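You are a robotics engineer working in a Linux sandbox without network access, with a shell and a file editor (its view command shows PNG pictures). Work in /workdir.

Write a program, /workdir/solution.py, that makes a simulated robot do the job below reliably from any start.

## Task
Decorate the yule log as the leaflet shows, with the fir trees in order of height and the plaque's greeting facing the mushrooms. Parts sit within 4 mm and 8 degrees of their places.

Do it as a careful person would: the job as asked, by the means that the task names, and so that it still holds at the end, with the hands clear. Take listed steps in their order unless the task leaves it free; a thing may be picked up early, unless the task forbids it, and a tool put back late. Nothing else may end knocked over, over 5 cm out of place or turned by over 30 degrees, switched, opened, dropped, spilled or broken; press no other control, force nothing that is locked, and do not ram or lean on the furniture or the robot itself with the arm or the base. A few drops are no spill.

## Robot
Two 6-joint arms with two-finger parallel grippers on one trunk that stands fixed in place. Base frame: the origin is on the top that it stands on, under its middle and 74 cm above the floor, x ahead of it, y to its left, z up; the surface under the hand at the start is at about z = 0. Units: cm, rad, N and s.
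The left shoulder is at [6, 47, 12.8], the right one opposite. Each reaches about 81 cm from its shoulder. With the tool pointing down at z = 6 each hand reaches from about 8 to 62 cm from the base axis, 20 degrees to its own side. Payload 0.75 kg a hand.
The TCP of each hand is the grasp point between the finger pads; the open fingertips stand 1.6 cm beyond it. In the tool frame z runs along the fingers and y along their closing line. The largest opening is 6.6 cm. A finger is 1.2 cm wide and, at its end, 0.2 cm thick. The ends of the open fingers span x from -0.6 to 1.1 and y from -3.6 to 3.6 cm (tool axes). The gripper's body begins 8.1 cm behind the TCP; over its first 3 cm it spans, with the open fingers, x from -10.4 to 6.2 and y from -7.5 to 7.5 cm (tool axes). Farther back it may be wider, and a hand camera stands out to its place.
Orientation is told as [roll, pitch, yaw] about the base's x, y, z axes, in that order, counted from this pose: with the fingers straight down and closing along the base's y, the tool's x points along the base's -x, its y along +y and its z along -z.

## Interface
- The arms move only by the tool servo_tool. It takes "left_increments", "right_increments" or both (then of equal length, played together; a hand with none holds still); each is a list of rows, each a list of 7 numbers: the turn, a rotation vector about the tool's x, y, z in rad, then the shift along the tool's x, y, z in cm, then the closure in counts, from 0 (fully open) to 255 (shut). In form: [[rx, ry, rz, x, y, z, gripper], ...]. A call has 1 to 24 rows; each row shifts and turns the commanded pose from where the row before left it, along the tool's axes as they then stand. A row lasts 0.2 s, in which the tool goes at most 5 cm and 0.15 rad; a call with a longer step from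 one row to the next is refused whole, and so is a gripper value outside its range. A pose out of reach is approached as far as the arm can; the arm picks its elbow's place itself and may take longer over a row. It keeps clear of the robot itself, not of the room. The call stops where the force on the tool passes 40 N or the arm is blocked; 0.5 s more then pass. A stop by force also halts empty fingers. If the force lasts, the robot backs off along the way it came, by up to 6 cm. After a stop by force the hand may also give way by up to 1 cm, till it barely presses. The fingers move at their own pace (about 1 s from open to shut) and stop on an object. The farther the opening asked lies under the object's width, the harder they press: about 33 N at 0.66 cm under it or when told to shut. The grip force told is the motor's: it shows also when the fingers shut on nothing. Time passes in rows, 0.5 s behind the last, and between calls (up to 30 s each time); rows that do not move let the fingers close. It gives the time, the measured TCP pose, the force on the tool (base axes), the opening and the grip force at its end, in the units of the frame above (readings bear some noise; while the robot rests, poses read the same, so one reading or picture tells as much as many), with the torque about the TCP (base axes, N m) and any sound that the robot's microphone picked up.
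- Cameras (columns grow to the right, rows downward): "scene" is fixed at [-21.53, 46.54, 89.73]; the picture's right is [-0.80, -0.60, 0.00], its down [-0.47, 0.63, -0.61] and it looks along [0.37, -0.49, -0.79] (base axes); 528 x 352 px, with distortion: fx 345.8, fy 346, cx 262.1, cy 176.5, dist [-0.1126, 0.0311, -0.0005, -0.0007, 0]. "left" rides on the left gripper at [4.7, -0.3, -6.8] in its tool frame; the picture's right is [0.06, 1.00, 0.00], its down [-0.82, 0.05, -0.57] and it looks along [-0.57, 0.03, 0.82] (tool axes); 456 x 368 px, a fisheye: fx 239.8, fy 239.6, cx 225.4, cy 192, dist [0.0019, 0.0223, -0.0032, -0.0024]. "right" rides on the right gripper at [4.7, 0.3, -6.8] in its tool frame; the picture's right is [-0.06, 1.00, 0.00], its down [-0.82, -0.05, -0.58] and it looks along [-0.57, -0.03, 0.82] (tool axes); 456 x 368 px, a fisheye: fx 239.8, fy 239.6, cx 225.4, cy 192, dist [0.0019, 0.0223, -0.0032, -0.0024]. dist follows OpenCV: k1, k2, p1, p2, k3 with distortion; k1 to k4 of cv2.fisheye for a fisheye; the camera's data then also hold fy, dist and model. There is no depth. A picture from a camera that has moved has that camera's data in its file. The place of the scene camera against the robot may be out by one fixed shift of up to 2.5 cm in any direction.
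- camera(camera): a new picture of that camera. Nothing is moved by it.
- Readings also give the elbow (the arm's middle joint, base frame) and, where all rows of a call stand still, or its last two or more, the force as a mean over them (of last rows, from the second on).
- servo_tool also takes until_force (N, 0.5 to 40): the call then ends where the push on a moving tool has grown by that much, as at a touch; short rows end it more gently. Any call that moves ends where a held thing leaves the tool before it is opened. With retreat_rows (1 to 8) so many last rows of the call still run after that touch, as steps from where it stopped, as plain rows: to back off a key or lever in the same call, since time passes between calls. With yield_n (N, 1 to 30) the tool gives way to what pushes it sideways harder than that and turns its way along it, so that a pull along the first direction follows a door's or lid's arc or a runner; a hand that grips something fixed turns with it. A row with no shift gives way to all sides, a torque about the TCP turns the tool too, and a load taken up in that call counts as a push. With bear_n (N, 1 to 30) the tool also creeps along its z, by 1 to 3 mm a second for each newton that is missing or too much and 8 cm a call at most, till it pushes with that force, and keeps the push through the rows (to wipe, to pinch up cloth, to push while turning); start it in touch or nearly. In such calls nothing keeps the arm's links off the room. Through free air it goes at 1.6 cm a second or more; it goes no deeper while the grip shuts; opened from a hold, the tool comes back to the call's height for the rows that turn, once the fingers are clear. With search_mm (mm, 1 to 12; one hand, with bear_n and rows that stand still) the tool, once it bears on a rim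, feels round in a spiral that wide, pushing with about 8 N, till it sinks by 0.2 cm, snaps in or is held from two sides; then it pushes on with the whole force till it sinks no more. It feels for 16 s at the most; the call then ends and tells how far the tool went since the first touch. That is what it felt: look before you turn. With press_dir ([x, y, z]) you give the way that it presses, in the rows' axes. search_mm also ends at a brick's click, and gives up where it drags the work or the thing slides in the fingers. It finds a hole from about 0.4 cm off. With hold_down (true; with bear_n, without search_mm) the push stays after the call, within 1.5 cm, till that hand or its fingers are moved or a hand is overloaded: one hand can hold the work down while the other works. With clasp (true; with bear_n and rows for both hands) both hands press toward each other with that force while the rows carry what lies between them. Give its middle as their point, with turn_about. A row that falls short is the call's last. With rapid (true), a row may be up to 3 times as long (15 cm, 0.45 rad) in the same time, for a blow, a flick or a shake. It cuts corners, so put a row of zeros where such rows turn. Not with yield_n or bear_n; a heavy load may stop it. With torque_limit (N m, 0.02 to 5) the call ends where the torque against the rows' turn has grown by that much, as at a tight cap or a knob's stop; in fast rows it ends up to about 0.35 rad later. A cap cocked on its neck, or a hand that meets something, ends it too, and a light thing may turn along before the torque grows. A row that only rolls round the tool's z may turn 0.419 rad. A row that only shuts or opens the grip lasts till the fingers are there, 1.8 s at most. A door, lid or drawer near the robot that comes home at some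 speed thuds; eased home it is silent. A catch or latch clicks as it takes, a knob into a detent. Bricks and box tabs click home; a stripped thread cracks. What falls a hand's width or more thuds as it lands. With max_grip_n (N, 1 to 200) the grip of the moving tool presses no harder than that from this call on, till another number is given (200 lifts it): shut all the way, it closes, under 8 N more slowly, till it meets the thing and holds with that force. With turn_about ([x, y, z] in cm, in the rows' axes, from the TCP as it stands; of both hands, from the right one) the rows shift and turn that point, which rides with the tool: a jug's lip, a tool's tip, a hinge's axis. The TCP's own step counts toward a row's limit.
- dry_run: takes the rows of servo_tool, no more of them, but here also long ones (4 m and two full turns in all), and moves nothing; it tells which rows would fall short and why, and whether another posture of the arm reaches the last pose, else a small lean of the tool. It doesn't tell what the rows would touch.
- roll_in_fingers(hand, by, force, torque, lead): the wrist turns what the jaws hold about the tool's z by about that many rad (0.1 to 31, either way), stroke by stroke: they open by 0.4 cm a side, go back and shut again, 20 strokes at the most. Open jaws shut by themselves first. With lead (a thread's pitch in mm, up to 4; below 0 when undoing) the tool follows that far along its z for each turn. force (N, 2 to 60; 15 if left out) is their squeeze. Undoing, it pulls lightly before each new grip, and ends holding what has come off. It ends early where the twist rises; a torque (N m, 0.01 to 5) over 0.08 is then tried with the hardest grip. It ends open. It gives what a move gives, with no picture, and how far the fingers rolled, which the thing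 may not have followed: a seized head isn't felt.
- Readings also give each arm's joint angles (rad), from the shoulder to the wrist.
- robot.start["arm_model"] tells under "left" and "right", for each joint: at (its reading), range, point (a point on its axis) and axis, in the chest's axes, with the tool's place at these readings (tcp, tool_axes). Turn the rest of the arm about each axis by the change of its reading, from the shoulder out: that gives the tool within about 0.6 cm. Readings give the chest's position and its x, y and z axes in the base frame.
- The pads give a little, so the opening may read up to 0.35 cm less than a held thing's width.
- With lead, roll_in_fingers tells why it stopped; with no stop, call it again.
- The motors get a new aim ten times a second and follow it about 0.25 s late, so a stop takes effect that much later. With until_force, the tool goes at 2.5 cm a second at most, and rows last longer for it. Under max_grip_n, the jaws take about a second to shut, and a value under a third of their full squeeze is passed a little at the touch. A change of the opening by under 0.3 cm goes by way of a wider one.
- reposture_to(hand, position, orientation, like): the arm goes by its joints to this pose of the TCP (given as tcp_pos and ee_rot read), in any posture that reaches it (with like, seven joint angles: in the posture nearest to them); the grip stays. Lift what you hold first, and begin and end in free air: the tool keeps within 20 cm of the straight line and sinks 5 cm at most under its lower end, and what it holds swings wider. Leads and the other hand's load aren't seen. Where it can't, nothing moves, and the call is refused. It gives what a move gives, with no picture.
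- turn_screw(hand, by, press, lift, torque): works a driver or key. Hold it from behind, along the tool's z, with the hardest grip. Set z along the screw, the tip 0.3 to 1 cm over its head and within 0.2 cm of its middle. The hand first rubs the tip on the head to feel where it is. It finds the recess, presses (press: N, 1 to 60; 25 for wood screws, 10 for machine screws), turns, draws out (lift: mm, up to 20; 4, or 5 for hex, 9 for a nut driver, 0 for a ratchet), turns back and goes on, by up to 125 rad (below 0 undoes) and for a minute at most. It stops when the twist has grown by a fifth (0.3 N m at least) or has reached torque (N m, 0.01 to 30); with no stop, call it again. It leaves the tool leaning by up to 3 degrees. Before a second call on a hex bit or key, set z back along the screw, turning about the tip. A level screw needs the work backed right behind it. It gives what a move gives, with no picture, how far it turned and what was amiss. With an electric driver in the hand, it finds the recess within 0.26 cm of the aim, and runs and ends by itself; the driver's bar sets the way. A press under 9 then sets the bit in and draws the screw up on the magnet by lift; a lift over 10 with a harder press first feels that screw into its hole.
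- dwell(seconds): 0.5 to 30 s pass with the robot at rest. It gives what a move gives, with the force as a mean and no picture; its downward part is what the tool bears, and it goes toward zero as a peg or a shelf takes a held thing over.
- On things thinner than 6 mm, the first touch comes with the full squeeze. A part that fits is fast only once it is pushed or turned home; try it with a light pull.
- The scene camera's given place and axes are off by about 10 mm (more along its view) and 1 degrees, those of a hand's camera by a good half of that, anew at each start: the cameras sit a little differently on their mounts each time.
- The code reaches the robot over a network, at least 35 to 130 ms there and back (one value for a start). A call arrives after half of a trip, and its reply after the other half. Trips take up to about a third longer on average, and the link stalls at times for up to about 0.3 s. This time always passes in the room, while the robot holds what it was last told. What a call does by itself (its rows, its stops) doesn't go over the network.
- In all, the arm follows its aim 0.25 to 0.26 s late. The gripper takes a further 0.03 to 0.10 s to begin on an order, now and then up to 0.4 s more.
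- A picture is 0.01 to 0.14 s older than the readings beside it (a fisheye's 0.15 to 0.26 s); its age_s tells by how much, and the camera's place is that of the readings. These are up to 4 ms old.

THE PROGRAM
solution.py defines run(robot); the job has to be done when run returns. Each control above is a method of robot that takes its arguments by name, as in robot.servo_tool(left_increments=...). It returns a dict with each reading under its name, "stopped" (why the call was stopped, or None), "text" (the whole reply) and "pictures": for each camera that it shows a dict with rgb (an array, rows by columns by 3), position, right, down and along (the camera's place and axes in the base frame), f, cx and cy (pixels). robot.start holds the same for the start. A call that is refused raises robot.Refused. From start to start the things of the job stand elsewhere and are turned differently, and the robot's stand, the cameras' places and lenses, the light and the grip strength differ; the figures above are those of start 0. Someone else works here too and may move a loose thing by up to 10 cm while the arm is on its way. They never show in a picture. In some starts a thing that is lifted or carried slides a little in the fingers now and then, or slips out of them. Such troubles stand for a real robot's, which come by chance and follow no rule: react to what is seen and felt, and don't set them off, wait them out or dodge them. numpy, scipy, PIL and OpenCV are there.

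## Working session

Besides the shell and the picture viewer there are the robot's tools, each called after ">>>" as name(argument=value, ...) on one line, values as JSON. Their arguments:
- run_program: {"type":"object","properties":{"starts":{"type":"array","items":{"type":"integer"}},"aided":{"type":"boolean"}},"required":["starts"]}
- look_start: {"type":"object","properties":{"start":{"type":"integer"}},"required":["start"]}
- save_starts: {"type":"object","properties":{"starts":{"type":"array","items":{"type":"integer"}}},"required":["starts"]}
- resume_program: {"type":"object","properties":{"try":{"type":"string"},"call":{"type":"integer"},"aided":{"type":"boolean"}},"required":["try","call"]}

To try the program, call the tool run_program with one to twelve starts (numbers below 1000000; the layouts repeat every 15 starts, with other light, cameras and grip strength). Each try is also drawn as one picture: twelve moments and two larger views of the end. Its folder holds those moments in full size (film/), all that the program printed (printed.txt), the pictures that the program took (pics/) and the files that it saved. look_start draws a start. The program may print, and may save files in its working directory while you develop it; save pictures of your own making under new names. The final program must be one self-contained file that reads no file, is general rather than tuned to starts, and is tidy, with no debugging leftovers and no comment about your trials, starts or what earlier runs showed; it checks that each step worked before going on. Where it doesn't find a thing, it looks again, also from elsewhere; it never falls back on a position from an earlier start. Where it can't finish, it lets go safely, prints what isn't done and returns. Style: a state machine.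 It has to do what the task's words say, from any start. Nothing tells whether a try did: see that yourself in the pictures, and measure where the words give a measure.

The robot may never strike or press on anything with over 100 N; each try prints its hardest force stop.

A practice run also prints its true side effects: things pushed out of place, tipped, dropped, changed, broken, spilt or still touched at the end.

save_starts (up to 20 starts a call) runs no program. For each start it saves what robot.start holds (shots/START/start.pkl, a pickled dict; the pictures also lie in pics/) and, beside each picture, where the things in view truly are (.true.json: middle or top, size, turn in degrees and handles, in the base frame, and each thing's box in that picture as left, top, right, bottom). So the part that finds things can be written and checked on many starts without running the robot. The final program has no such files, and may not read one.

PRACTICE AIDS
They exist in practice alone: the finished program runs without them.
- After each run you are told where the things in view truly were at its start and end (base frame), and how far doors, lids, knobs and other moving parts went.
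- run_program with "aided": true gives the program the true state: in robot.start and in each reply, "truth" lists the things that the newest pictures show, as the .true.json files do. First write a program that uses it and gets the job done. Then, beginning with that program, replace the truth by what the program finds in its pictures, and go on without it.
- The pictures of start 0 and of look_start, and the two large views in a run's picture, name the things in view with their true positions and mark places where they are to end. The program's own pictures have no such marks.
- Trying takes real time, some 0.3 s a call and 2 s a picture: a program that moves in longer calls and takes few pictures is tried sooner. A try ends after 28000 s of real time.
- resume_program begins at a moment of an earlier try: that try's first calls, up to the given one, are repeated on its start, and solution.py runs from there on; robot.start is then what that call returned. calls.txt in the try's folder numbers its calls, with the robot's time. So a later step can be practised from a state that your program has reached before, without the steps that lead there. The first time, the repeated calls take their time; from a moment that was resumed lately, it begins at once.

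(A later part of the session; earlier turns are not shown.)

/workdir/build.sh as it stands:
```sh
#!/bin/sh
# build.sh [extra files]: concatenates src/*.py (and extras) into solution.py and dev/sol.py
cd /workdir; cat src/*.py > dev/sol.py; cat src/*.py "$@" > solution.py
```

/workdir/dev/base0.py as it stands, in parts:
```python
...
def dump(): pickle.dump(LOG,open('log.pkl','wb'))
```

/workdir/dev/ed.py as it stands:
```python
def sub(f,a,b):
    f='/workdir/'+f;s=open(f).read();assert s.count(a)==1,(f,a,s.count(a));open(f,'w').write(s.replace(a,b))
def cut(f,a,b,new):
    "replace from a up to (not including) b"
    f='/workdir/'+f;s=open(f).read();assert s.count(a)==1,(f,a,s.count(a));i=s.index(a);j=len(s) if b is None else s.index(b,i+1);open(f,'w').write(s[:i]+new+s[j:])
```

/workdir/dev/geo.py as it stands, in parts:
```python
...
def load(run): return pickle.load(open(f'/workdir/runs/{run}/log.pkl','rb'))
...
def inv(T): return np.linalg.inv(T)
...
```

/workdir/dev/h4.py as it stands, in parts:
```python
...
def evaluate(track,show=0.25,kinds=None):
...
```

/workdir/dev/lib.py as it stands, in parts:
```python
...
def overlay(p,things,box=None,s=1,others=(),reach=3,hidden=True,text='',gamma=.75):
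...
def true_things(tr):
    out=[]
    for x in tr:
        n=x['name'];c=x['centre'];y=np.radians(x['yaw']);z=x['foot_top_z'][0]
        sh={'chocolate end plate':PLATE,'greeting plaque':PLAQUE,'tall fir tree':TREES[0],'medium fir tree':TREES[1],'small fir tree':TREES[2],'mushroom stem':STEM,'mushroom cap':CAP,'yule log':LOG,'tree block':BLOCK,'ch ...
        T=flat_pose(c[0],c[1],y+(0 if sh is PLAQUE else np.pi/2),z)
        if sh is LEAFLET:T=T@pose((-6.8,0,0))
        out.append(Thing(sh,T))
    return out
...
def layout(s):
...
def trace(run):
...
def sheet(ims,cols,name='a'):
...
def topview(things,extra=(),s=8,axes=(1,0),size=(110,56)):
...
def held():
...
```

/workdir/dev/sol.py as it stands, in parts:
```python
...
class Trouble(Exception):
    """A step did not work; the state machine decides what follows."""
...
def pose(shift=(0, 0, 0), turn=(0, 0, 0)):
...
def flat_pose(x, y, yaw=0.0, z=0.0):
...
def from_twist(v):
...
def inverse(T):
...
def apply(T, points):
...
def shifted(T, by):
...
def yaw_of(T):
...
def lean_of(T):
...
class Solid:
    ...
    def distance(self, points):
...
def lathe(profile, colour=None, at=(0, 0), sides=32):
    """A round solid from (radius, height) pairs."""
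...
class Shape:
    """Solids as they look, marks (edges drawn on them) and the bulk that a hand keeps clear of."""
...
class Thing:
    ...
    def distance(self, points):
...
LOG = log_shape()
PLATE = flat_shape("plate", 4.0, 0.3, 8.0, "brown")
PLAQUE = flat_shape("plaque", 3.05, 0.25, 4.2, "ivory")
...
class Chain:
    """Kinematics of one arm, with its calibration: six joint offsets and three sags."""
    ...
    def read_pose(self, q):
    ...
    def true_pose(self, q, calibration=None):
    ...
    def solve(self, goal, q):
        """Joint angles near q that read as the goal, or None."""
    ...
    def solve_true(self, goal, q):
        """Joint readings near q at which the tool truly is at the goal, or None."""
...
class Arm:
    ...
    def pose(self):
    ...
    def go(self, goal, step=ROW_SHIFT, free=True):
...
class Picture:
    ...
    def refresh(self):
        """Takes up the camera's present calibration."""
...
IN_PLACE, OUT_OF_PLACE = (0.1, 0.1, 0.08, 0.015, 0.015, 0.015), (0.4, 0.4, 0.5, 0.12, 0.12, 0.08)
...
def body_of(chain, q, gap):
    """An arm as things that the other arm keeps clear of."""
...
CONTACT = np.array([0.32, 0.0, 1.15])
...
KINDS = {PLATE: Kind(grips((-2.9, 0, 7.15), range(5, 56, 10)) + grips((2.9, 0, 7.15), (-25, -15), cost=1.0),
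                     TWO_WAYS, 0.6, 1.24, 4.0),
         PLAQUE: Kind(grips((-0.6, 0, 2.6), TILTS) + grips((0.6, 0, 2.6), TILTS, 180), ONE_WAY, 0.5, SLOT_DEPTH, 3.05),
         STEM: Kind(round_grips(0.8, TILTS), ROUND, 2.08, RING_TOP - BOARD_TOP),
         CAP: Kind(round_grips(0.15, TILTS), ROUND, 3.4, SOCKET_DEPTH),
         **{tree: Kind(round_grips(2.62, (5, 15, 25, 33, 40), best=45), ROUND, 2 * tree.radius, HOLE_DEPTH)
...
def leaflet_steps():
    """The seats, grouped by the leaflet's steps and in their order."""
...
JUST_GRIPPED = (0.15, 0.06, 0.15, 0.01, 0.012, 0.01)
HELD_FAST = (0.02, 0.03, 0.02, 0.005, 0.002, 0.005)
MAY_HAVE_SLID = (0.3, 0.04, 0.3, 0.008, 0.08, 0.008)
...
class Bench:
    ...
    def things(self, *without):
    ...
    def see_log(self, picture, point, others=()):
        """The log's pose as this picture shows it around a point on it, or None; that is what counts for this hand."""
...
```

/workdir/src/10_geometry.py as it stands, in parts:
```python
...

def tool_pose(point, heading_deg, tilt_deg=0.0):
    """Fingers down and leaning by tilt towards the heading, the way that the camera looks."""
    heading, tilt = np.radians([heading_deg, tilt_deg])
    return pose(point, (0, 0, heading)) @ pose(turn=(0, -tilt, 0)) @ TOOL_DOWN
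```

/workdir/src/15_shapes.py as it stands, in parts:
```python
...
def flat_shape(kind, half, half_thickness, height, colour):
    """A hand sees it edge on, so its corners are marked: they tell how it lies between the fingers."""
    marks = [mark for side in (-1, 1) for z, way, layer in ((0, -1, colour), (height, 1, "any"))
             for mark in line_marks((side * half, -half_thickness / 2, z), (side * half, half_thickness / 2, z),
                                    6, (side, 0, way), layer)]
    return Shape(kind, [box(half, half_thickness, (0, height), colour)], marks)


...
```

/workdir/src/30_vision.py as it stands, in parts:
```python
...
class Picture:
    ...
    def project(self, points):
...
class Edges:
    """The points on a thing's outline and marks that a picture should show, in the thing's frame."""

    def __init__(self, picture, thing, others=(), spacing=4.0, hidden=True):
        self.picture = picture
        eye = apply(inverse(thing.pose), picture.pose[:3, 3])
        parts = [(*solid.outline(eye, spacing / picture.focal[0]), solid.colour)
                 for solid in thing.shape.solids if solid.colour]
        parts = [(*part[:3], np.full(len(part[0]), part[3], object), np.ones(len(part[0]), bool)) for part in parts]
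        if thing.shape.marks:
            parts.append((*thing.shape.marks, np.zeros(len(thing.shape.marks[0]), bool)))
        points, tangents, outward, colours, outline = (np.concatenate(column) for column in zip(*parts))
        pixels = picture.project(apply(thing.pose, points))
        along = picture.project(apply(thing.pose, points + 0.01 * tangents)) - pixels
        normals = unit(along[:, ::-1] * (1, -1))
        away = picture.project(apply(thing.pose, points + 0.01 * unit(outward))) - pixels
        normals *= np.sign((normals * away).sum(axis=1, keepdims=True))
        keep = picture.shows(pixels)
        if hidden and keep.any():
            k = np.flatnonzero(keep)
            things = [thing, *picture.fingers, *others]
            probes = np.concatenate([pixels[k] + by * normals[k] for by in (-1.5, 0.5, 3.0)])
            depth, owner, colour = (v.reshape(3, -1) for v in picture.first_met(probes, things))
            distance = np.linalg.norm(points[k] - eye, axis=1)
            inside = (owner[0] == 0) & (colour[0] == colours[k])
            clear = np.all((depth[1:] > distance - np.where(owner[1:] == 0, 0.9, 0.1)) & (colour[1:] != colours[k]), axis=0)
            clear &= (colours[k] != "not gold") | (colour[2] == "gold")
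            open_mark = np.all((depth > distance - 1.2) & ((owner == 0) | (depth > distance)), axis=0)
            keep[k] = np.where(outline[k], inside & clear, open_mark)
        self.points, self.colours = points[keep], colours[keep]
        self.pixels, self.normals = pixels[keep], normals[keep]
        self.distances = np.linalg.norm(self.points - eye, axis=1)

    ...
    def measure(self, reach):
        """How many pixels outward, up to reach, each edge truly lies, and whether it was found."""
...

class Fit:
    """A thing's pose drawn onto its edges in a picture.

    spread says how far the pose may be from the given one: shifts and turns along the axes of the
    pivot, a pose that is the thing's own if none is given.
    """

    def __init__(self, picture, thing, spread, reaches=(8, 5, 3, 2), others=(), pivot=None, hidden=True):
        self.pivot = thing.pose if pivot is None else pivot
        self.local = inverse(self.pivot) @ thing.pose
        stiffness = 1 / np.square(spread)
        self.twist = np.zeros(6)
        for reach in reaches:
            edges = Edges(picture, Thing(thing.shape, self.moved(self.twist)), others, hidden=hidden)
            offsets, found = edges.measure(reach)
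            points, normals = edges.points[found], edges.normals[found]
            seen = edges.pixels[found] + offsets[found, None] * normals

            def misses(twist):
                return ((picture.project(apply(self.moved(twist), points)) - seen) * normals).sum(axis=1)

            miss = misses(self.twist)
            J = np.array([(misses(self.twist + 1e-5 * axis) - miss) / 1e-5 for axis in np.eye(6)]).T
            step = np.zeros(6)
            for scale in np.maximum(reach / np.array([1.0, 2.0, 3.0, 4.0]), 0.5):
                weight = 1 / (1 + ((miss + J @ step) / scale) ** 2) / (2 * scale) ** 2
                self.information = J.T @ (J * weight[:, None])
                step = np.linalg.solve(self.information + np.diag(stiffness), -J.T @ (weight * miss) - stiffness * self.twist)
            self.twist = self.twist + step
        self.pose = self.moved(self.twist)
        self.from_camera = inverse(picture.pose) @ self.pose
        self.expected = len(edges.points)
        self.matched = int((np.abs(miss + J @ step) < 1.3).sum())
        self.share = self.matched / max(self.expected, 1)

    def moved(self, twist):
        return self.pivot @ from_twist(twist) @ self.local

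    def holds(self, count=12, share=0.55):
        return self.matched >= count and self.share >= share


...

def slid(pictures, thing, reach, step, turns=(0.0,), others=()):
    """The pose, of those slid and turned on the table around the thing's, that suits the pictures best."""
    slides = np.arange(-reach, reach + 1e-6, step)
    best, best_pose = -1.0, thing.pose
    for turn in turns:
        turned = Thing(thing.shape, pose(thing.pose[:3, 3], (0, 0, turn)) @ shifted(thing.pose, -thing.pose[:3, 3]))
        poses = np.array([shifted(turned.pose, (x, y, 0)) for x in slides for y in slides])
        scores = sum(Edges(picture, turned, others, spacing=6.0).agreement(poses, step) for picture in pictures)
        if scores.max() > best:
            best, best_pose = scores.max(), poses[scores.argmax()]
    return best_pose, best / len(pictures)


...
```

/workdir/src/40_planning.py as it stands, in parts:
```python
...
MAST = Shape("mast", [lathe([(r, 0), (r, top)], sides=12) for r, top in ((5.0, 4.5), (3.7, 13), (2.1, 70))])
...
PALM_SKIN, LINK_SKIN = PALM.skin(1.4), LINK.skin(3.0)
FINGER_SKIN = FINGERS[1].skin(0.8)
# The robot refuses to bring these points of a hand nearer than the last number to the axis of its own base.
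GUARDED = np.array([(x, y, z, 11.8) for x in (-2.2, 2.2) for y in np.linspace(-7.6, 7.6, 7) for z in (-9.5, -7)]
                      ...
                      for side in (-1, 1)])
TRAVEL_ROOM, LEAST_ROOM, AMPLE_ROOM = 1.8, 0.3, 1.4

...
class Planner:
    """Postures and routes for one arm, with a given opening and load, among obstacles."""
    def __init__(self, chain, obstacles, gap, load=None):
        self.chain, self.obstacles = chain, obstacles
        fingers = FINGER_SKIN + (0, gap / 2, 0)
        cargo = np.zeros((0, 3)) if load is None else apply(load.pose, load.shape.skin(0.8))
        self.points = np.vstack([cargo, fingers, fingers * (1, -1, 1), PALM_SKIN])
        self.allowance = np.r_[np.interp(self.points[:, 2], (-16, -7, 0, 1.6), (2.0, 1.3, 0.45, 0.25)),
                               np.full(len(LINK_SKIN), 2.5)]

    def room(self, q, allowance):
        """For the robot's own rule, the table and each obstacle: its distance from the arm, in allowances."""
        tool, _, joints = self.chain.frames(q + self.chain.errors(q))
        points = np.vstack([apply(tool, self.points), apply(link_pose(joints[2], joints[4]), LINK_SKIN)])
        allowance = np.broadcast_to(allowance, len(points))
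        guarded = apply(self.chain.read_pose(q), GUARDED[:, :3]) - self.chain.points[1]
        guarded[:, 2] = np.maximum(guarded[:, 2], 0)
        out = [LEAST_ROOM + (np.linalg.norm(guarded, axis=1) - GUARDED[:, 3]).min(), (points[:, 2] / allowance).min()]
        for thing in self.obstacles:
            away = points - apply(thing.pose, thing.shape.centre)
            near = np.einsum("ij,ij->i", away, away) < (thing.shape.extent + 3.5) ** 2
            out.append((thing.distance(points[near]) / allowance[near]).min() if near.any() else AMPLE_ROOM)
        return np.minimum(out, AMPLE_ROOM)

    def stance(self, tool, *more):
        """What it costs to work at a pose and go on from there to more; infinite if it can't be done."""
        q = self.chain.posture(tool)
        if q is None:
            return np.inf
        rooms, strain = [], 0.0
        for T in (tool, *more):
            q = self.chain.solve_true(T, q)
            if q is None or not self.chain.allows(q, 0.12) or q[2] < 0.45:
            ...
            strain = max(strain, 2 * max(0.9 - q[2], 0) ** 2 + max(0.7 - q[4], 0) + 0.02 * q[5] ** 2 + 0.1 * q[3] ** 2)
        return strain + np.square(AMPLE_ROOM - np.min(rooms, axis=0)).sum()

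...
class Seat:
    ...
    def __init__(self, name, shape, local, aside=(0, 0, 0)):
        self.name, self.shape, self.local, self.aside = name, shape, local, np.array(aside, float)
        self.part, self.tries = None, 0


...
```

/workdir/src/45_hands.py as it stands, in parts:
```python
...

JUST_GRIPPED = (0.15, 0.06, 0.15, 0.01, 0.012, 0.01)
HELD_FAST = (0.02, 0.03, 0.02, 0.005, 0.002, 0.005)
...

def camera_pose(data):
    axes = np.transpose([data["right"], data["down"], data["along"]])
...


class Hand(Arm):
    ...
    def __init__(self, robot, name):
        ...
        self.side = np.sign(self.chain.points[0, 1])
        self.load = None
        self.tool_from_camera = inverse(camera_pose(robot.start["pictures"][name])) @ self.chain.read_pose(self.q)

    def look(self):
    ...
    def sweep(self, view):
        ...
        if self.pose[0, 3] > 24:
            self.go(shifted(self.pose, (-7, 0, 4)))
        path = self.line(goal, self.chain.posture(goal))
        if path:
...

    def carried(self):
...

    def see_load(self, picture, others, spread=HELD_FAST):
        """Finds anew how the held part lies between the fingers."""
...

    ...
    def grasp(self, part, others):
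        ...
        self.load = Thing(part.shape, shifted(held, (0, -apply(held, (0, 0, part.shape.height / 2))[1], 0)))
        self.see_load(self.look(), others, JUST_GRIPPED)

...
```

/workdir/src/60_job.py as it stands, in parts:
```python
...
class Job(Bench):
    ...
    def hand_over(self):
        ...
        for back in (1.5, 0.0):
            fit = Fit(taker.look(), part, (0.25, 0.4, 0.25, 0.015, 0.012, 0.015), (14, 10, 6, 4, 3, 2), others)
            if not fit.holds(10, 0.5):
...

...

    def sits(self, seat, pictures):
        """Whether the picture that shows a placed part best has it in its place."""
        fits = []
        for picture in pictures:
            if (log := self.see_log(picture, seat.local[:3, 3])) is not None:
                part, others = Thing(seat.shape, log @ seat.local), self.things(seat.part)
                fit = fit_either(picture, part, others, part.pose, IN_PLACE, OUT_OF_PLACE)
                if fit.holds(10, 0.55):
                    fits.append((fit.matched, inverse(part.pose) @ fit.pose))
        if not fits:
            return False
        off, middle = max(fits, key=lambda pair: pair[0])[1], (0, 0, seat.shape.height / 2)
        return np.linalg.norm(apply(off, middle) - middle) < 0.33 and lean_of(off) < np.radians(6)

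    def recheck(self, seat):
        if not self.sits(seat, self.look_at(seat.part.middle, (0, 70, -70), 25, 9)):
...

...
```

```bash
cd /workdir/dev; python - <<'E'
from ed import *
sub('src/30_vision.py','''    spread says how far the pose may be from the given one: shifts and turns along the axes of the
    pivot, a pose that is the thing's own if none is given.
    """

    def __init__(self, picture, thing, spread, reaches=(8, 5, 3, 2), others=(), pivot=None, hidden=True):''','''    spread says how far the pose may be from the given one: shifts and turns along the axes of the
    pivot, a pose that is the thing's own if none is given. A plain fit takes edges of any colour.
    """

    def __init__(self, picture, thing, spread, reaches=(8, 5, 3, 2), others=(), pivot=None, hidden=True, plain=False):''')
sub('src/30_vision.py','''            offsets, found = edges.measure(reach)
            points, normals''','''            if plain:
                edges.colours[:] = "any"
            offsets, found = edges.measure(reach)
            points, normals''')
E
cd ..; ./build.sh; cd dev; cat > h5.py <<'E'
from h4 import *
rows=[]
def new(p,t,first):
    piv=p.tool@pose(CONTACT);narrow=JUST_GRIPPED if first else HELD_FAST
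    near=Fit(p,t,narrow,(6,4,3,2),p.things,piv)
    nearp=Fit(p,t,narrow,(3,2,2),p.things,piv,plain=True)
    wide=np.array(MAY_HAVE_SLID);wide[4]=.08 if KINDS[t.shape].half else .03
    far=Fit(p,t,wide,(14,10,6,4,3,2),p.things,piv)
    farp=Fit(p,t,wide,(14,10,6,4,3,2),p.things,piv,plain=True)
    J=[Fit(p,Thing(t.shape,f.pose),[1e-3]*3+[1e-4]*3,(2,),p.things,plain=True).share for f in(near,nearp,far,farp)]
    k=int(np.argmax(np.array(J)+[0.01,0,-.1,-.12]));f=(near,nearp,far,farp)[k]
    note=f'{k} J {np.array(J)} c {near.share:.2f} {far.share:.2f} n {f.expected} {10*f.twist[:3]} {np.degrees(f.twist[4]):.1f}'
    if k>1 or J[k]<.6: print('     ',p.tag,t.shape.kind,p.d['state'],note)
    return f.pose,note
evaluate(new,.3)
E
python h5.py | sed 's/  */ /g'
```

```text
 30/41 tree insert 3 J [0.66 0.79 0.78 0.92] c 0.53 0.62 n 116 [ 0.74 -0.05 -1.14] -1.1
 31/50 plate insert 2 J [0.79 0.79 0.95 0.93] c 0.63 0.82 n 39 [ 0.1 -0.01 0.5 ] 1.6
 32/31 plate carry [ 0.3 0.09 -0.14] 0.6 0 J [0.86 0.86 0.86 0.95] c 0.82 0.75 n 103 [-0.02 -0.04 -0.01] -0.0
 32/32 plate insert [ 0.34 0.09 -0.11] 1.4 0 J [0.88 0.88 0.97 0.96] c 0.63 0.68 n 98 [ 0.01 -0.03 -0.01] 0.0
 33/24 plate hand_over 3 J [0.74 0.74 0.74 0.91] c 0.58 0.60 n 92 [-0.62 0.12 6.73] -3.6
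 33/25 plate carry [ 0.2 0.05 -0.42] 5.3 0 J [0.89 0.89 0.85 0.96] c 0.71 0.71 n 92 [-0.03 -0.15 0.01] -0.0
 33/26 plate insert [ 0.18 0.07 -0.42] 5.5 0 J [0.93 0.92 0.91 0.94] c 0.65 0.67 n 82 [-0.06 0.04 0.06] -0.0
 35/31 plate carry [ 0.25 -0.06 -0.19] 0.7 0 J [0.86 0.86 0.88 0.96] c 0.84 0.85 n 94 [-0.05 -0.1 -0. ] 0.0
 35/32 plate insert [ 0.24 0.05 -0.2 ] 0.1 1 J [0.81 0.86 0.91 0.92] c 0.56 0.60 n 91 [ 0.03 -0.04 -0.01] 0.0
 37/31 plate carry 3 J [0.8 0.84 0.81 0.96] c 0.75 0.75 n 91 [ 1.55 -0.27 -2.44] -0.2
 40/69 stem carry 3 J [0.52 0.5 0.96 0.98] c 0.41 0.96 n 49 [ 1.26 -0.07 0.74] 0.3
 41/102 cap carry [-1.42 -0.13 -0.06] -0.9 0 J [0.95 0.93 0.93 0.93] c 0.75 0.79 n 57 [-0.04 -0.04 -0.06] -0.0
 41/106 cap carry [-3.83 -0.16 -0.1 ] 0.3 1 J [0.93 0.95 0.93 0.92] c 0.65 0.63 n 59 [-0.04 -0.09 -0.14] -0.0
 41/110 cap carry [-1.28 -0.29 0.08] 0.3 0 J [1. 1. 1. 1.] c 0.93 0.89 n 56 [ 0. -0. -0.07] -0.0
 43/70 stem insert 2 J [0.38 0.41 1. 1. ] c 0.32 1.00 n 48 [ 0.9 -0.03 1.44] -0.4
 43/85 cap carry 2 J [0.3 0.54 0.95 0.95] c 0.18 0.80 n 55 [1.55 0.03 3.93] 0.2
plate 48 mean [ 0.12 0.04 -0.11 0.21] sd [0.11 0.04 0.09 1.31] max [0.34 0.12 0.42 5.55] jumps 2
tree 76 mean [-0.05 0.1 0.05 -0.21] sd [0.05 0.07 0.03 0.45] max [0.23 0.24 0.13 1.88] jumps 0
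plaque 26 mean [-0.01 -0.02 0.04 0.18] sd [0.04 0.07 0.06 0.41] max [0.1 0.13 0.14 1.17] jumps 0
stem 76 mean [-0.03 -0.01 -0.01 0.06] sd [0.05 0.05 0.05 0.46] max [0.17 0.15 0.2 0.98] jumps 2
cap 74 mean [-0.14 -0. -0.02 -0.12] sd [0.48 0.06 0.06 0.59] max [3.83 0.29 0.12 2.9 ] jumps 1
```

```bash
cd /workdir/dev; cat > h6.py <<'E'
from h4 import *
ims=[]
def new(p,t,first):
    piv=p.tool@pose(CONTACT);narrow=JUST_GRIPPED if first else HELD_FAST
    f=Fit(p,t,narrow,(6,4,3,2),p.things,piv)
    if p.tag in('32/30','32/31','32/32','33/23','33/24','33/26'): ims.append(overlay(p,[Thing(t.shape,f.pose)],(165,0,285,260),1.8,text=p.tag+p.d['state'],others=p.things))
    return f.pose,f'{f.matched}/{f.expected}'
evaluate(new,.25,['plate']);sheet(ims,6)
E
python h6.py | sed 's/  */ /g'
```

```text
 31/49 plate carry [ 0.21 0.1 -0.09] 0.8 38/56
 31/50 plate insert [ 0.25 0.05 -0.06] -0.0 24/38
 32/31 plate carry [ 0.3 0.09 -0.11] 0.1 86/104
 32/32 plate insert [ 0.34 0.09 -0.08] 0.9 63/99
 33/25 plate carry [-0.37 0.07 -0.18] 1.7 61/95
 33/26 plate insert [-0.4 0.09 -0.18] 1.9 39/88
 35/31 plate carry [ 0.25 -0.06 -0.19] 0.7 79/94
 35/32 plate insert [ 0.24 0.02 -0.2 ] 0.1 51/91
 38/31 plate carry [ 0.22 0.1 -0.08] -0.4 67/91
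 42/32 plate insert [ 0.19 0.02 -0.17] -0.0 58/86
 43/25 plate carry [ 0.2 0.02 -0.22] 2.3 68/92
plate 48 mean [ 0.1 0.04 -0.1 0.07] sd [0.14 0.05 0.05 0.74] max [0.4 0.12 0.22 2.68] jumps 0
```

View /workdir/view/a.png

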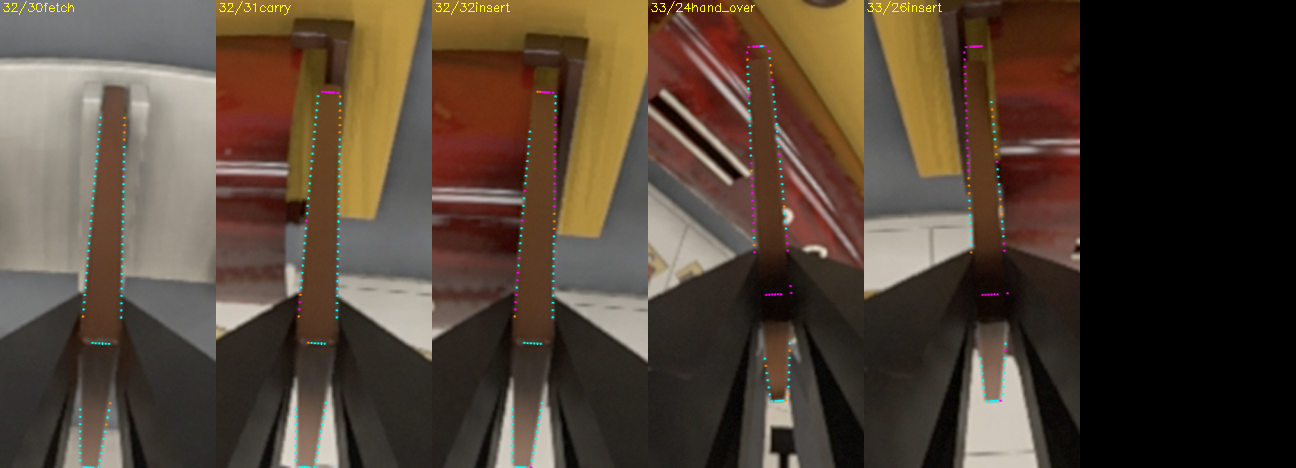

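```bash
cd /workdir/dev; python - <<'E'
from ed import *
sub('src/30_vision.py','''    spread says how far the pose may be from the given one: shifts and turns along the axes of the
    pivot, a pose that is the thing's own if none is given. A plain fit takes edges of any colour.''','''    spread says how far the pose may be from the given one, as six deviations or their covariance: shifts and
    turns along the axes of the pivot, which is the thing's own pose if none is given.
    A plain fit takes edges of any colour.''')
sub('src/30_vision.py','''        stiffness = 1 / np.square(spread)
''','''        stiffness = np.linalg.inv(spread if np.ndim(spread) == 2 else variances(spread))
''')
sub('src/30_vision.py','''step = np.linalg.solve(self.information + np.diag(stiffness), -J.T @ (weight * miss) - stiffness * self.twist)''','''self.doubt = np.linalg.inv(self.information + stiffness)
                step = -self.doubt @ (J.T @ (weight * miss) + stiffness @ self.twist)''')
sub('src/10_geometry.py','''def tool_pose(''','''def variances(deviations):
    return np.diag(np.square(deviations))


def tool_pose(''')
sub('src/15_shapes.py','''                                    6, (side, 0, way), layer)]''','''                                    12, (side, 0, way), layer)]''')
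E
cd ..; ./build.sh; cd dev; cat > h5.py <<'E'
from h4 import *
S={}
def new(p,t,first):
    piv=p.tool@pose(CONTACT)
    if first: S['d']=variances(JUST_GRIPPED)*(4 if p.d['state']=='hand_over' else 1)
    narrow=S['d']+variances(HELD_FAST)
    g=np.r_[p.tool[2,:3]*(1,0,1),0,0,0]
    wide=narrow+variances((.1,.02,.1,.005,.04 if KINDS[t.shape].half else .015,.005))+.16*np.outer(g,g)
    F=[Fit(p,t,c,r,p.things,piv,plain=pl) for c,r in((narrow,(8,5,3,2) if first else (5,3,2)),(wide,(14,10,6,4,3,2))) for pl in(False,True)]
    J=[Fit(p,Thing(t.shape,f.pose),[1e-3]*3+[1e-4]*3,(2,),p.things,plain=True).share for f in F]
    k=int(np.argmax(np.array(J)+[0.01,0,-.1,-.12]));f=F[k];S['d']=f.doubt
    note=f'{k} J {np.array(J)} n {f.expected} {10*f.twist[:3]} {np.degrees(f.twist[4]):.1f}'
    if k>1 or J[k]<.6: print('     ',p.tag,t.shape.kind,p.d['state'],note)
    return f.pose,note
evaluate(new,.25)
E
python h5.py | sed 's/  */ /g' | grep -v "41/1"
```

```text
 30/41 tree insert [-0.05 0.24 0.07] -2.7 1 J [0.8 0.83 0.83 0.93] n 117 [ 0.38 0.02 -0.17] -0.2
 32/31 plate carry [ 0.31 0.09 -0.11] 0.1 0 J [0.84 0.84 0.84 0.95] n 122 [ 0.04 -0.05 0. ] 0.0
 32/32 plate insert 2 J [0.84 0.86 0.97 0.97] n 129 [ 1.44 -0.13 -1.91] 0.6
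 33/24 plate hand_over 3 J [0.72 0.74 0.73 0.94] n 111 [-0.63 0.11 6.79] -3.6
 33/25 plate carry [ 0.21 0.05 -0.42] 5.4 0 J [0.86 0.86 0.89 0.96] n 110 [-0.03 -0.13 0.01] -0.0
 33/26 plate insert [ 0.21 0.06 -0.43] 5.7 0 J [0.9 0.89 0.91 0.89] n 110 [-0.11 0.02 0.29] -0.1
 33/44 tree insert [-0.07 0.22 0.12] -0.0 0 J [0.89 0.88 0.88 0.9 ] n 95 [ 0.03 -0.06 0.05] 0.1
 34/25 plate carry [ 0.25 -0.03 -0.12] -0.6 0 J [0.97 0.78 0.93 0.81] n 106 [-0.29 0.12 -0.08] 0.1
 34/43 tree carry [-0.21 0.15 0.08] 0.0 0 J [0.84 0.81 0.83 0.81] n 104 [ 0.13 -0.12 -0.07] 0.3
 34/44 tree insert [-0.14 0.2 0.05] -0.1 0 J [0.83 0.81 0.84 0.84] n 104 [ 0.08 -0.09 -0.05] 0.3
 34/49 tree carry [-0.16 0.21 -0. ] -0.5 1 J [0.85 0.86 0.84 0.85] n 85 [ 0.23 0.03 -0.23] 0.3
 34/50 tree insert [-0.22 0.18 -0. ] -0.5 1 J [0.84 0.87 0.9 0.87] n 87 [ 0.07 -0.02 -0.08] 0.1
 40/25 plate carry 3 J [0.74 0.84 0.86 0.98] n 108 [-1.45 -0.18 1.25] 0.2
 40/69 stem carry 2 J [0.53 0.55 0.96 0.98] n 49 [ 1.27 -0.07 0.51] 0.2
 43/20 plate fetch 2 J [0.77 0.77 0.89 0.82] n 63 [-0.49 0.75 -0.21] 2.5
 43/25 plate carry 2 J [0.88 0.89 1. 1. ] n 108 [-3.91 0.06 -2.12] 3.5
 43/70 stem insert 2 J [0.41 0.43 1. 1. ] n 48 [ 0.73 -0.02 1.8 ] -0.1
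 43/85 cap carry 2 J [0.38 0.56 0.96 0.96] n 56 [ 1.43 -0. 4.27] 0.1
plate 48 mean [ 0.08 0.03 -0.09 -0.11] sd [0.07 0.04 0.08 1.23] max [0.31 0.12 0.43 5.68] jumps 13
tree 76 mean [-0.05 0.09 0.05 -0.03] sd [0.05 0.08 0.03 0.5 ] max [0.23 0.24 0.12 2.7 ] jumps 0
plaque 26 mean [-0.01 -0.01 0.06 -0.23] sd [0.04 0.05 0.06 0.54] max [0.09 0.12 0.16 1.08] jumps 4
stem 76 mean [-0.05 -0.01 0.01 0.05] sd [0.04 0.05 0.04 0.43] max [0.18 0.15 0.22 0.9 ] jumps 2
cap 74 mean [-0.15 -0. -0.02 -0.1 ] sd [0.48 0.07 0.05 0.59] max [3.84 0.29 0.13 2.73] jumps 1
```

```bash
cd /workdir/dev; sed -n '/== hand_over/,/== carry/p' ../runs/016_start33/trace.txt | cut -c1-150 | grep -v move; python - <<'E'
from lib import *
ims=[]
for run in('016_start33','016_start43'):
  P=trace(run)
  for n in(22,23,24):
    p=P[n];ims.append(overlay(p,p.fits[:1],(165,0,285,260),1.8,text=f'{n}',others=p.things,gamma=.55))
sheet(ims,6)
E
```

```text
== hand_over right end plate cpu 19 t 109.3
  pic 21 left tcp [16.65 -2.15 19.19] gap 0.48 believed [15.07 -5.14 15.09] truth plate [15.5, -4.9, 15.0] yaw 150.0 tilt 3
    fit plate 74/81 mm [0.04 0.03 0.06] deg [-0.52 -0.01 -0.08]
    fit plate 73/82 mm [-1.17  0.13  2.21] deg [-0.51  0.11  0.05]
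  pic 22 right tcp [ 12.   -10.2   22.77] gap 2.82 believed [28.68 32.2   4.68] truth rack [28.2, 31.6, 0.9] yaw -68.0 tilt 0
    fit plate 54/95 mm [ 0.79 -1.08 -1.07] deg [-0.17  0.06  0.22]
  pic 23 right tcp [12.8  -8.81 20.45] gap 2.82 believed [28.68 32.2   4.68] truth rack [28.2, 31.6, 0.9] yaw -68.0 tilt 0
    fit plate 61/108 mm [-0.07  0.84 -0.07] deg [ 0.18  0.15 -0.1 ]
  pic 24 right tcp [13.22 -8.17 19.21] gap 0.49 believed [14.96 -5.32 14.99] truth plate [15.5, -4.9, 15.0] yaw 151.0 tilt 3
    fit plate 55/95 mm [-0.65 -0.15  0.63] deg [-0.37  0.   -0.07]
    fit plate 57/95 mm [1.86 0.08 2.13] deg [-0.12 -2.51 -0.  ]
== carry right end plate cpu 20 t 145.4
```

View /workdir/view/a.png

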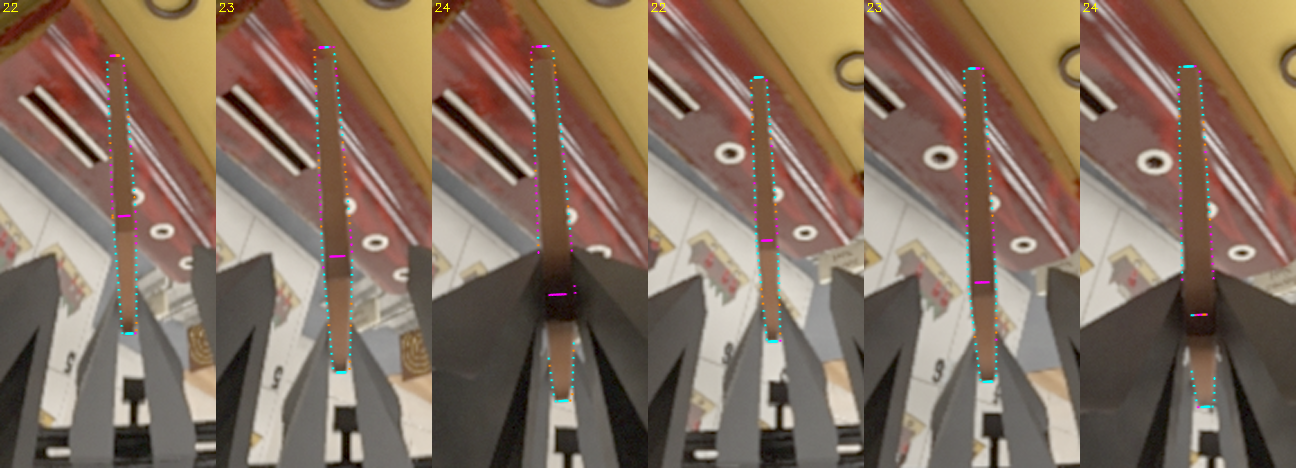

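```bash
cd /workdir/dev; cat > h7.py <<'E'
from lib import *
import os
if not os.path.exists('ho.pkl'):
    out=[]
    for f in sorted(glob.glob('/workdir/runs/016*')):
        P=trace(f.split('/')[-1]);H=[p for p in P if p.d['state']=='hand_over'][-4:];C=[p for p in P[P.index(H[-1])+1:][:2]]
        tr=[]
        for p in C:
            lg=[x for x in p.d['truth'] if x['name']=='yule log'][0];TL=flat_pose(*lg['centre'][:2],np.radians(lg['yaw']+90));lf=[f for f in p.fits if f.shape is LOG][-1]
            t=min(p.d['truth'],key=lambda x:np.linalg.norm(x['centre']-p.load.middle));tr.append(apply(H[-1].tool@inverse(p.tool)@lf.pose@inverse(TL),t['centre']))
        for p in H: p.things=p.fits=None;p.layers={};p.load=p.load and p.load.pose;p.fingers=None
        out.append((f[-2:],H,np.mean(tr,0)))
    pickle.dump(out,open('ho.pkl','wb'))
O=pickle.load(open('ho.pkl','rb'))
for s,H,c in O:
    for p in H:p.refresh()
def test(spread,reaches,plain):
    E=[]
    for s,H,c in O:
        part=Thing(PLATE,H[0].load);others=body_of(H[0].eye.chain,H[0].q,.5);e=[apply(inverse(part.pose),c)-(0,0,4)]
        for p in H[1:3]:
            f=Fit(p,part,spread,reaches,others,plain=plain,pivot=part.pose@pose((0,0,6)));part.pose=f.pose;e.append(apply(inverse(part.pose),c)-(0,0,4))
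        E.append(np.array(e)[:,[0,2]].ravel()*np.tile([np.sign(apply(inverse(part.pose),H[1].pose[:3,3])[0]),1],3))
    E=np.array(E);print(spread,reaches,plain,'\n mean',E.mean(0),'sd',E.std(0),'max',abs(E).max(0));return E
print(test((0.25, 0.4, 0.25, 0.015, 0.012, 0.015),(14,10,6,4,3,2),False).T)
for pl in(False,True):
  for sp in((.6,.4,.3,.015,.01,.015),(.6,.4,.3,.015,.025,.015)):
    for r in((14,10,6,4,3,2),(18,14,12,10,8,6,4,3,2)): test(sp,r,pl)
E
python h7.py
```

```text
(0.25, 0.4, 0.25, 0.015, 0.012, 0.015) (14, 10, 6, 4, 3, 2) False 
 mean [-0.2   0.05  0.02  0.16  0.03  0.14] sd [0.2  0.16 0.14 0.09 0.14 0.06] max [0.51 0.44 0.36 0.29 0.37 0.21]
[[ 0.15 -0.33 -0.33 -0.29 -0.23 -0.44 -0.27  0.05 -0.51 -0.12  0.09 -0.16]
 [-0.02 -0.11  0.07  0.02  0.21 -0.03  0.1  -0.09 -0.2   0.02  0.44  0.2 ]
 [ 0.12  0.05  0.15 -0.05 -0.03  0.06  0.05  0.16 -0.36 -0.12  0.15  0.11]
 [ 0.22  0.07  0.2   0.04  0.28  0.12  0.24  0.29  0.01  0.09  0.23  0.17]
 [ 0.14  0.01  0.04  0.17  0.03  0.07  0.05  0.08 -0.37 -0.05  0.14  0.08]
 [ 0.17  0.11  0.19  0.17  0.15  0.14  0.16  0.21 -0.    0.1   0.18  0.08]]
(0.6, 0.4, 0.3, 0.015, 0.01, 0.015) (14, 10, 6, 4, 3, 2) False 
 mean [-0.2   0.05  0.08  0.2   0.03  0.15] sd [0.2  0.16 0.18 0.09 0.18 0.07] max [0.51 0.44 0.44 0.32 0.44 0.22]
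(0.6, 0.4, 0.3, 0.015, 0.01, 0.015) (18, 14, 12, 10, 8, 6, 4, 3, 2) False 
 mean [-0.2   0.05  0.08  0.2   0.03  0.15] sd [0.2  0.16 0.18 0.09 0.17 0.07] max [0.51 0.44 0.45 0.33 0.43 0.22]
(0.6, 0.4, 0.3, 0.015, 0.025, 0.015) (14, 10, 6, 4, 3, 2) False 
 mean [-0.2   0.05 -0.    0.16 -0.02  0.12] sd [0.2  0.16 0.24 0.13 0.28 0.11] max [0.51 0.44 0.68 0.29 0.81 0.21]
(0.6, 0.4, 0.3, 0.015, 0.025, 0.015) (18, 14, 12, 10, 8, 6, 4, 3, 2) False 
 mean [-0.2   0.05 -0.    0.16 -0.02  0.12] sd [0.2  0.16 0.24 0.12 0.28 0.1 ] max [0.51 0.44 0.67 0.29 0.8  0.21]
(0.6, 0.4, 0.3, 0.015, 0.01, 0.015) (14, 10, 6, 4, 3, 2) True 
 mean [-0.2   0.05  0.08  0.21  0.1   0.18] sd [0.2  0.16 0.15 0.11 0.06 0.03] max [0.51 0.44 0.39 0.42 0.23 0.22]
(0.6, 0.4, 0.3, 0.015, 0.01, 0.015) (18, 14, 12, 10, 8, 6, 4, 3, 2) True 
 mean [-0.2   0.05  0.08  0.21  0.1   0.18] sd [0.2  0.16 0.15 0.11 0.06 0.03] max [0.51 0.44 0.39 0.42 0.22 0.22]
(0.6, 0.4, 0.3, 0.015, 0.025, 0.015) (14, 10, 6, 4, 3, 2) True 
 mean [-0.2   0.05  0.09  0.21  0.1   0.17] sd [0.2  0.16 0.16 0.1  0.06 0.04] max [0.51 0.44 0.4  0.42 0.22 0.22]
(0.6, 0.4, 0.3, 0.015, 0.025, 0.015) (18, 14, 12, 10, 8, 6, 4, 3, 2) True 
 mean [-0.2   0.05  0.09  0.21  0.1   0.17] sd [0.2  0.16 0.16 0.1  0.06 0.04] max [0.51 0.44 0.4  0.42 0.22 0.22]
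```

```bash
cd /workdir/dev; python - <<'E'
from ed import *
cut('src/30_vision.py','class Fit:','def slid(','''class Fit:
    """A thing's pose drawn onto its edges in a picture.

    spread says how far the pose may be from the given one, as six deviations or their covariance: shifts and
    turns along the axes of the pivot, which is the thing's own pose if none is given.
    A plain fit takes edges of any colour.
    """

    def __init__(self, picture, thing, spread, reaches=(8, 5, 3, 2), others=(), pivot=None, hidden=True, plain=False):
        self.picture, self.shape, self.others = picture, thing.shape, others
        self.pivot = thing.pose if pivot is None else pivot
        self.local = inverse(self.pivot) @ thing.pose
        stiffness = np.linalg.inv(spread if np.ndim(spread) == 2 else variances(spread))
        self.twist = np.zeros(6)
        for reach in reaches:
            edges = Edges(picture, Thing(thing.shape, self.moved(self.twist)), others, hidden=hidden, plain=plain)
            offsets, found = edges.measure(reach)
            points, normals = edges.points[found], edges.normals[found]
            seen = edges.pixels[found] + offsets[found, None] * normals

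            def misses(twist):
                return ((picture.project(apply(self.moved(twist), points)) - seen) * normals).sum(axis=1)

            miss = misses(self.twist)
            J = np.array([(misses(self.twist + 1e-5 * axis) - miss) / 1e-5 for axis in np.eye(6)]).T
            step = np.zeros(6)
            for scale in np.maximum(reach / np.array([1.0, 2.0, 3.0, 4.0]), 0.5):
                weight = 1 / (1 + ((miss + J @ step) / scale) ** 2) / (2 * scale) ** 2
                self.information = J.T @ (J * weight[:, None])
                self.doubt = np.linalg.inv(self.information + stiffness)
                step = -self.doubt @ (J.T @ (weight * miss) + stiffness @ self.twist)
            self.twist = self.twist + step
        self.pose = self.moved(self.twist)
        self.from_camera = inverse(picture.pose) @ self.pose
        self.expected = len(edges.points)
        self.matched = int((np.abs(miss + J @ step) < 1.3).sum())
        self.share = self.matched / max(self.expected, 1)

    def moved(self, twist):
        return self.pivot @ from_twist(twist) @ self.local

    def holds(self, count=12, share=0.55):
        return self.matched >= count and self.share >= share

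    def cover(self):
        """The share of the outline that lies on edges of any colour."""
        offsets, found = Edges(self.picture, Thing(self.shape, self.pose), self.others, plain=True).measure(2)
        return (found & (np.abs(offsets) < 1.3)).sum() / max(len(found), 1)


def fit_either(picture, thing, others, pivot, narrow, wide):
    """The fit, by colours or plain, that lies best on the edges; one in the wide spread has to be clearly better."""
    options = [(Fit(picture, thing, spread, reaches, others, pivot, plain=plain), handicap + 0.015 * plain)
               for spread, reaches, handicap in ((narrow, (7, 4, 3, 2), 0.0), (wide, (14, 10, 6, 4, 3, 2), 0.09))
               for plain in (False, True)]
    return max(options, key=lambda option: option[0].cover() - option[1])[0]


''')
sub('src/30_vision.py','spacing=4.0, hidden=True):','spacing=4.0, hidden=True, plain=False):')
sub('src/30_vision.py','''        self.points, self.colours = points[keep], colours[keep]
''','''        self.points, self.colours = points[keep], np.where(plain, "any", colours[keep])
''')
E
cd ..; ./build.sh; cd dev; cat > h8.py <<'E'
from lib import *
seqs,ver,pic=held();seats={s.name:s for st in leaflet_steps() for s in st};R={};last=None
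for it in ver:
    if it[2]['state']!='verify': continue
    p=pic(it);seat=seats[p.d['seat']];lf=[f for f in p.fits if f.shape is LOG]
    if not lf or (it[0][-2:]=='41' and it[1]>100): continue
    log=lf[0].pose;T=log@seat.local
    others=[t for t in p.things if not(t.shape is seat.shape and np.linalg.norm(t.pose[:3,3]-T[:3,3])<1.5)]
    def sit(T):
        part=Thing(seat.shape,T);f=fit_either(p,part,others,T,IN_PLACE,OUT_OF_PLACE);c=Fit(p,Thing(seat.shape,f.pose),[1e-3]*6,(2,),others)
        off=inverse(T)@f.pose;m=(0,0,seat.shape.height/2);return [f.expected,c.share,f.cover(),np.linalg.norm(apply(off,m)-m),np.degrees(lean_of(off))]
    r=sit(T);R.setdefault(seat.shape.kind,[]).append(r)
    if r[1]<.55 or r[2]<.7 or r[3]>.25 or r[4]>4: print(p.tag,seat.name,np.array(r))
for k,v in R.items(): print(k,len(v));print(np.percentile(v,[0,10,50,90,100],axis=0).T[:,:].round(2).tolist())
E
python h8.py
```

```text
34/85 right stem [18.    0.44  0.67  0.05  0.07]
34/86 right stem [22.    0.27  0.59  0.07  0.14]
34/87 right stem [20.    0.15  0.6   0.11  0.17]
34/88 right stem [18.    0.68  0.84  0.24  5.24]
34/106 right cap [52.    0.06  0.52  0.17  1.38]
34/107 right cap [36.    0.03  0.5   0.09  0.02]
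34/108 right cap [36.    0.    0.64  0.29  1.11]
34/109 right cap [36.    0.    0.44  0.06  0.04]
40/51 small fir tree [45.    0.75  1.    0.34  2.24]
plate 30
[[69.0, 70.9, 84.0, 104.0, 108.0], [0.59, 0.6, 0.73, 0.87, 0.97], [0.85, 0.93, 0.98, 1.0, 1.0], [0.02, 0.04, 0.1, 0.13, 0.15], [0.05, 0.1, 0.23, 0.45, 1.29]]
tree 36
[[37.0, 44.5, 65.0, 93.5, 99.0], [0.7, 0.79, 0.89, 0.96, 0.98], [0.9, 0.93, 0.96, 1.0, 1.0], [0.02, 0.04, 0.06, 0.1, 0.34], [0.03, 0.09, 0.25, 0.62, 2.24]]
plaque 12
[[62.0, 64.0, 66.0, 88.9, 93.0], [0.63, 0.74, 0.85, 0.98, 1.0], [0.98, 0.99, 1.0, 1.0, 1.0], [0.03, 0.03, 0.06, 0.09, 0.09], [0.13, 0.14, 0.25, 0.38, 0.68]]
stem 39
[[17.0, 20.0, 24.0, 30.2, 33.0], [0.15, 0.9, 1.0, 1.0, 1.0], [0.59, 0.94, 1.0, 1.0, 1.0], [0.02, 0.03, 0.05, 0.09, 0.24], [0.02, 0.04, 0.11, 0.18, 5.24]]
cap 40
[[35.0, 36.0, 49.0, 52.0, 56.0], [0.0, 0.55, 0.81, 0.96, 1.0], [0.44, 0.85, 0.96, 1.0, 1.0], [0.04, 0.09, 0.14, 0.17, 0.29], [0.01, 0.03, 0.11, 0.24, 1.38]]
```

```bash
cd /workdir/dev; python - <<'E'
from ed import *
# in-hand tracking
cut('src/45_hands.py','JUST_GRIPPED =','def camera_pose','''JUST_GRIPPED = variances((0.15, 0.06, 0.15, 0.01, 0.012, 0.01))
HELD_FAST = variances((0.02, 0.03, 0.02, 0.005, 0.002, 0.005))
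MAY_HAVE_SLID, SLIDE = variances((0.1, 0.02, 0.1, 0.005, 0.02, 0.005)), 0.45


''')
cut('src/45_hands.py','    def see_load(','    def holds(','''    def see_load(self, picture, others):
        """Finds anew how the held part lies between the fingers; it may have slid down."""
        if not self.holds():
            raise Trouble(f"the {self.load.shape.kind} has left the fingers")
        self.doubt = self.doubt + HELD_FAST
        down = SLIDE * np.r_[picture.tool[2, :3] * (1, 0, 1), 0, 0, 0]
        fit = fit_either(picture, self.carried(), others, picture.tool @ pose(CONTACT),
                         self.doubt, self.doubt + MAY_HAVE_SLID + np.outer(down, down))
        if fit.holds(10, 0.45):
            self.load.pose, self.doubt = inverse(picture.tool) @ fit.pose, fit.doubt

''')
sub('src/45_hands.py','''        self.see_load(self.look(), others, JUST_GRIPPED)''','''        self.doubt = JUST_GRIPPED
        self.see_load(self.look(), others)''')
sub('src/45_hands.py','''        self.load = None
        self.tool_from''','''        self.load, self.doubt = None, JUST_GRIPPED
        self.tool_from''')
sub('src/45_hands.py','''            self.go(shifted(self.pose, (-7, 0, 4)))''','''            self.go(shifted(self.pose, (-7, 0, np.clip(27 - self.pose[2, 3], 0, 4))))''')
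sub('src/60_job.py','''(0.25, 0.4, 0.25, 0.015, 0.012, 0.015), (14, 10, 6, 4, 3, 2), others)''','''(0.6, 0.4, 0.3, 0.015, 0.01, 0.015), (14, 10, 6, 4, 3, 2), others,
                      plain=True)''')
cut('src/60_job.py','    def sits(','    def recheck(','''    def sits(self, seat, pictures):
        """Whether the pictures, each counted by how much of a placed part it should show, have it in its place."""
        vote, middle = 0, (0, 0, seat.shape.height / 2)
        for picture in pictures:
            if (log := self.see_log(picture, seat.local[:3, 3])) is not None:
                part, others = Thing(seat.shape, log @ seat.local), self.things(seat.part)
                fit = fit_either(picture, part, others, part.pose, IN_PLACE, OUT_OF_PLACE)
                off = inverse(part.pose) @ fit.pose
                good = (fit.cover() > 0.8 and Fit(picture, Thing(seat.shape, fit.pose), IN_PLACE, (2,), others).holds(6, 0.4)
                        and np.linalg.norm(apply(off, middle) - middle) < 0.36 and lean_of(off) < np.radians(6))
                vote += fit.expected if good else -fit.expected
        return vote >= 10

''')
# guards
cut('src/40_planning.py','# The robot refuses','TRAVEL_ROOM,','''# The robot refuses to bring a hand, as its joints read, into these zones around its own base and the mast.
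BASE_ZONE = Shape("base zone", [lathe([(12.15, 0), (12.15, 9.3)], sides=8)])
MAST_ZONE = Shape("mast zone", [lathe([(r, 0), (r, top)], sides=12) for r, top in ((6.1, 5.5), (4.8, 14), (3.2, 70))])
''')
sub('src/40_planning.py','''        self.points = np.vstack([cargo, fingers, fingers * (1, -1, 1), PALM_SKIN])
''','''        self.hand = np.vstack([fingers, fingers * (1, -1, 1), PALM_SKIN])
        self.points = np.vstack([cargo, self.hand])
        self.zones = [Thing(BASE_ZONE, flat_pose(*chain.points[0, :2], np.pi / 8)), Thing(MAST_ZONE)]
''')
cut('src/40_planning.py','        guarded = apply(','        for thing in self.obstacles','''        read = apply(self.chain.read_pose(q), self.hand)
        out = [LEAST_ROOM + 0.7 * min(zone.distance(read).min() for zone in self.zones), (points[:, 2] / allowance).min()]
''')
sub('src/40_planning.py','''        return strain + np.square(AMPLE_ROOM - np.min(rooms, axis=0)).sum()''','''        least = np.min(rooms, axis=0)
        return strain + (np.square(AMPLE_ROOM - least) / np.minimum(1.5 * least, 1)).sum()''')
sub('src/40_planning.py','self.part, self.tries = None, 0','self.part = None')
E
cd ..; ./build.sh; cd dev; python - <<'E'
from lib import *
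for s in(30,42):
    st=pickle.load(open(f'/workdir/runs/016_start{s}/log.pkl','rb'))['start'];c=Chain(st,'left');T=c.true_pose(c.home);print(T[:3,3],c.home,[c.solve_true(shifted(T,d),c.home) for d in((-7,0,4),(-7,0,1),(-7,0,0))])
print(c.limits.T)
st,rows=pickle.load(open('self2.pkl','rb'));c=Chain(st,'right')
for kind in('base','mast'):
    r=[(Planner(c,[],g).room(q,1.0)[0]-LEAST_ROOM)/.7 for k,g,q,w in rows if k==kind and q[2]<2.4 and abs(q[5])<2.9];print(kind,len(r),np.percentile(r,[5,25,50,75,90,95,99]))
ims=[]
for s in(6,9):
    st,T=layout(s);ims.append(topview(T+[Thing(MAST),Thing(BASE_ZONE,flat_pose(6,47,np.pi/8)),Thing(BASE_ZONE,flat_pose(6,-47,np.pi/8))],[t for t in T if t.shape is PLAQUE],s=6))
    print([ (t.pose[:2,3],np.degrees(yaw_of(t.pose))) for t in T if t.shape is PLAQUE])
sheet(ims,2)
E
```

```text
[27.65  8.99 33.65] [ 1.05  0.49  0.47 -0.    2.19  1.05] [None, array([1.2 , 0.32, 0.72, 0.  , 2.12, 1.2 ]), array([1.2 , 0.29, 0.8 , 0.  , 2.06, 1.2 ])]
[29.03  4.52 30.06] [ 1.07  0.66  0.3  -0.    2.15  1.08] [None, array([ 1.21,  0.43,  0.67, -0.01,  2.01,  1.21]), array([ 1.21,  0.4 ,  0.76, -0.01,  1.95,  1.22])]
[[-3.05 -1.82  0.03 -3.05 -1.83 -3.05]
 [ 3.05  1.22  3.11  3.05  2.2   3.05]]
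base 6 [1.57 1.57 1.57 1.57 1.57 1.57 1.57]
mast 282 [-3.23 -2.87 -2.55 -1.85 -1.07 -0.84  0.06]
[(array([34.8, 28.2]), np.float64(31.0))]
[(array([32.6, 20.5]), np.float64(21.0))]
```

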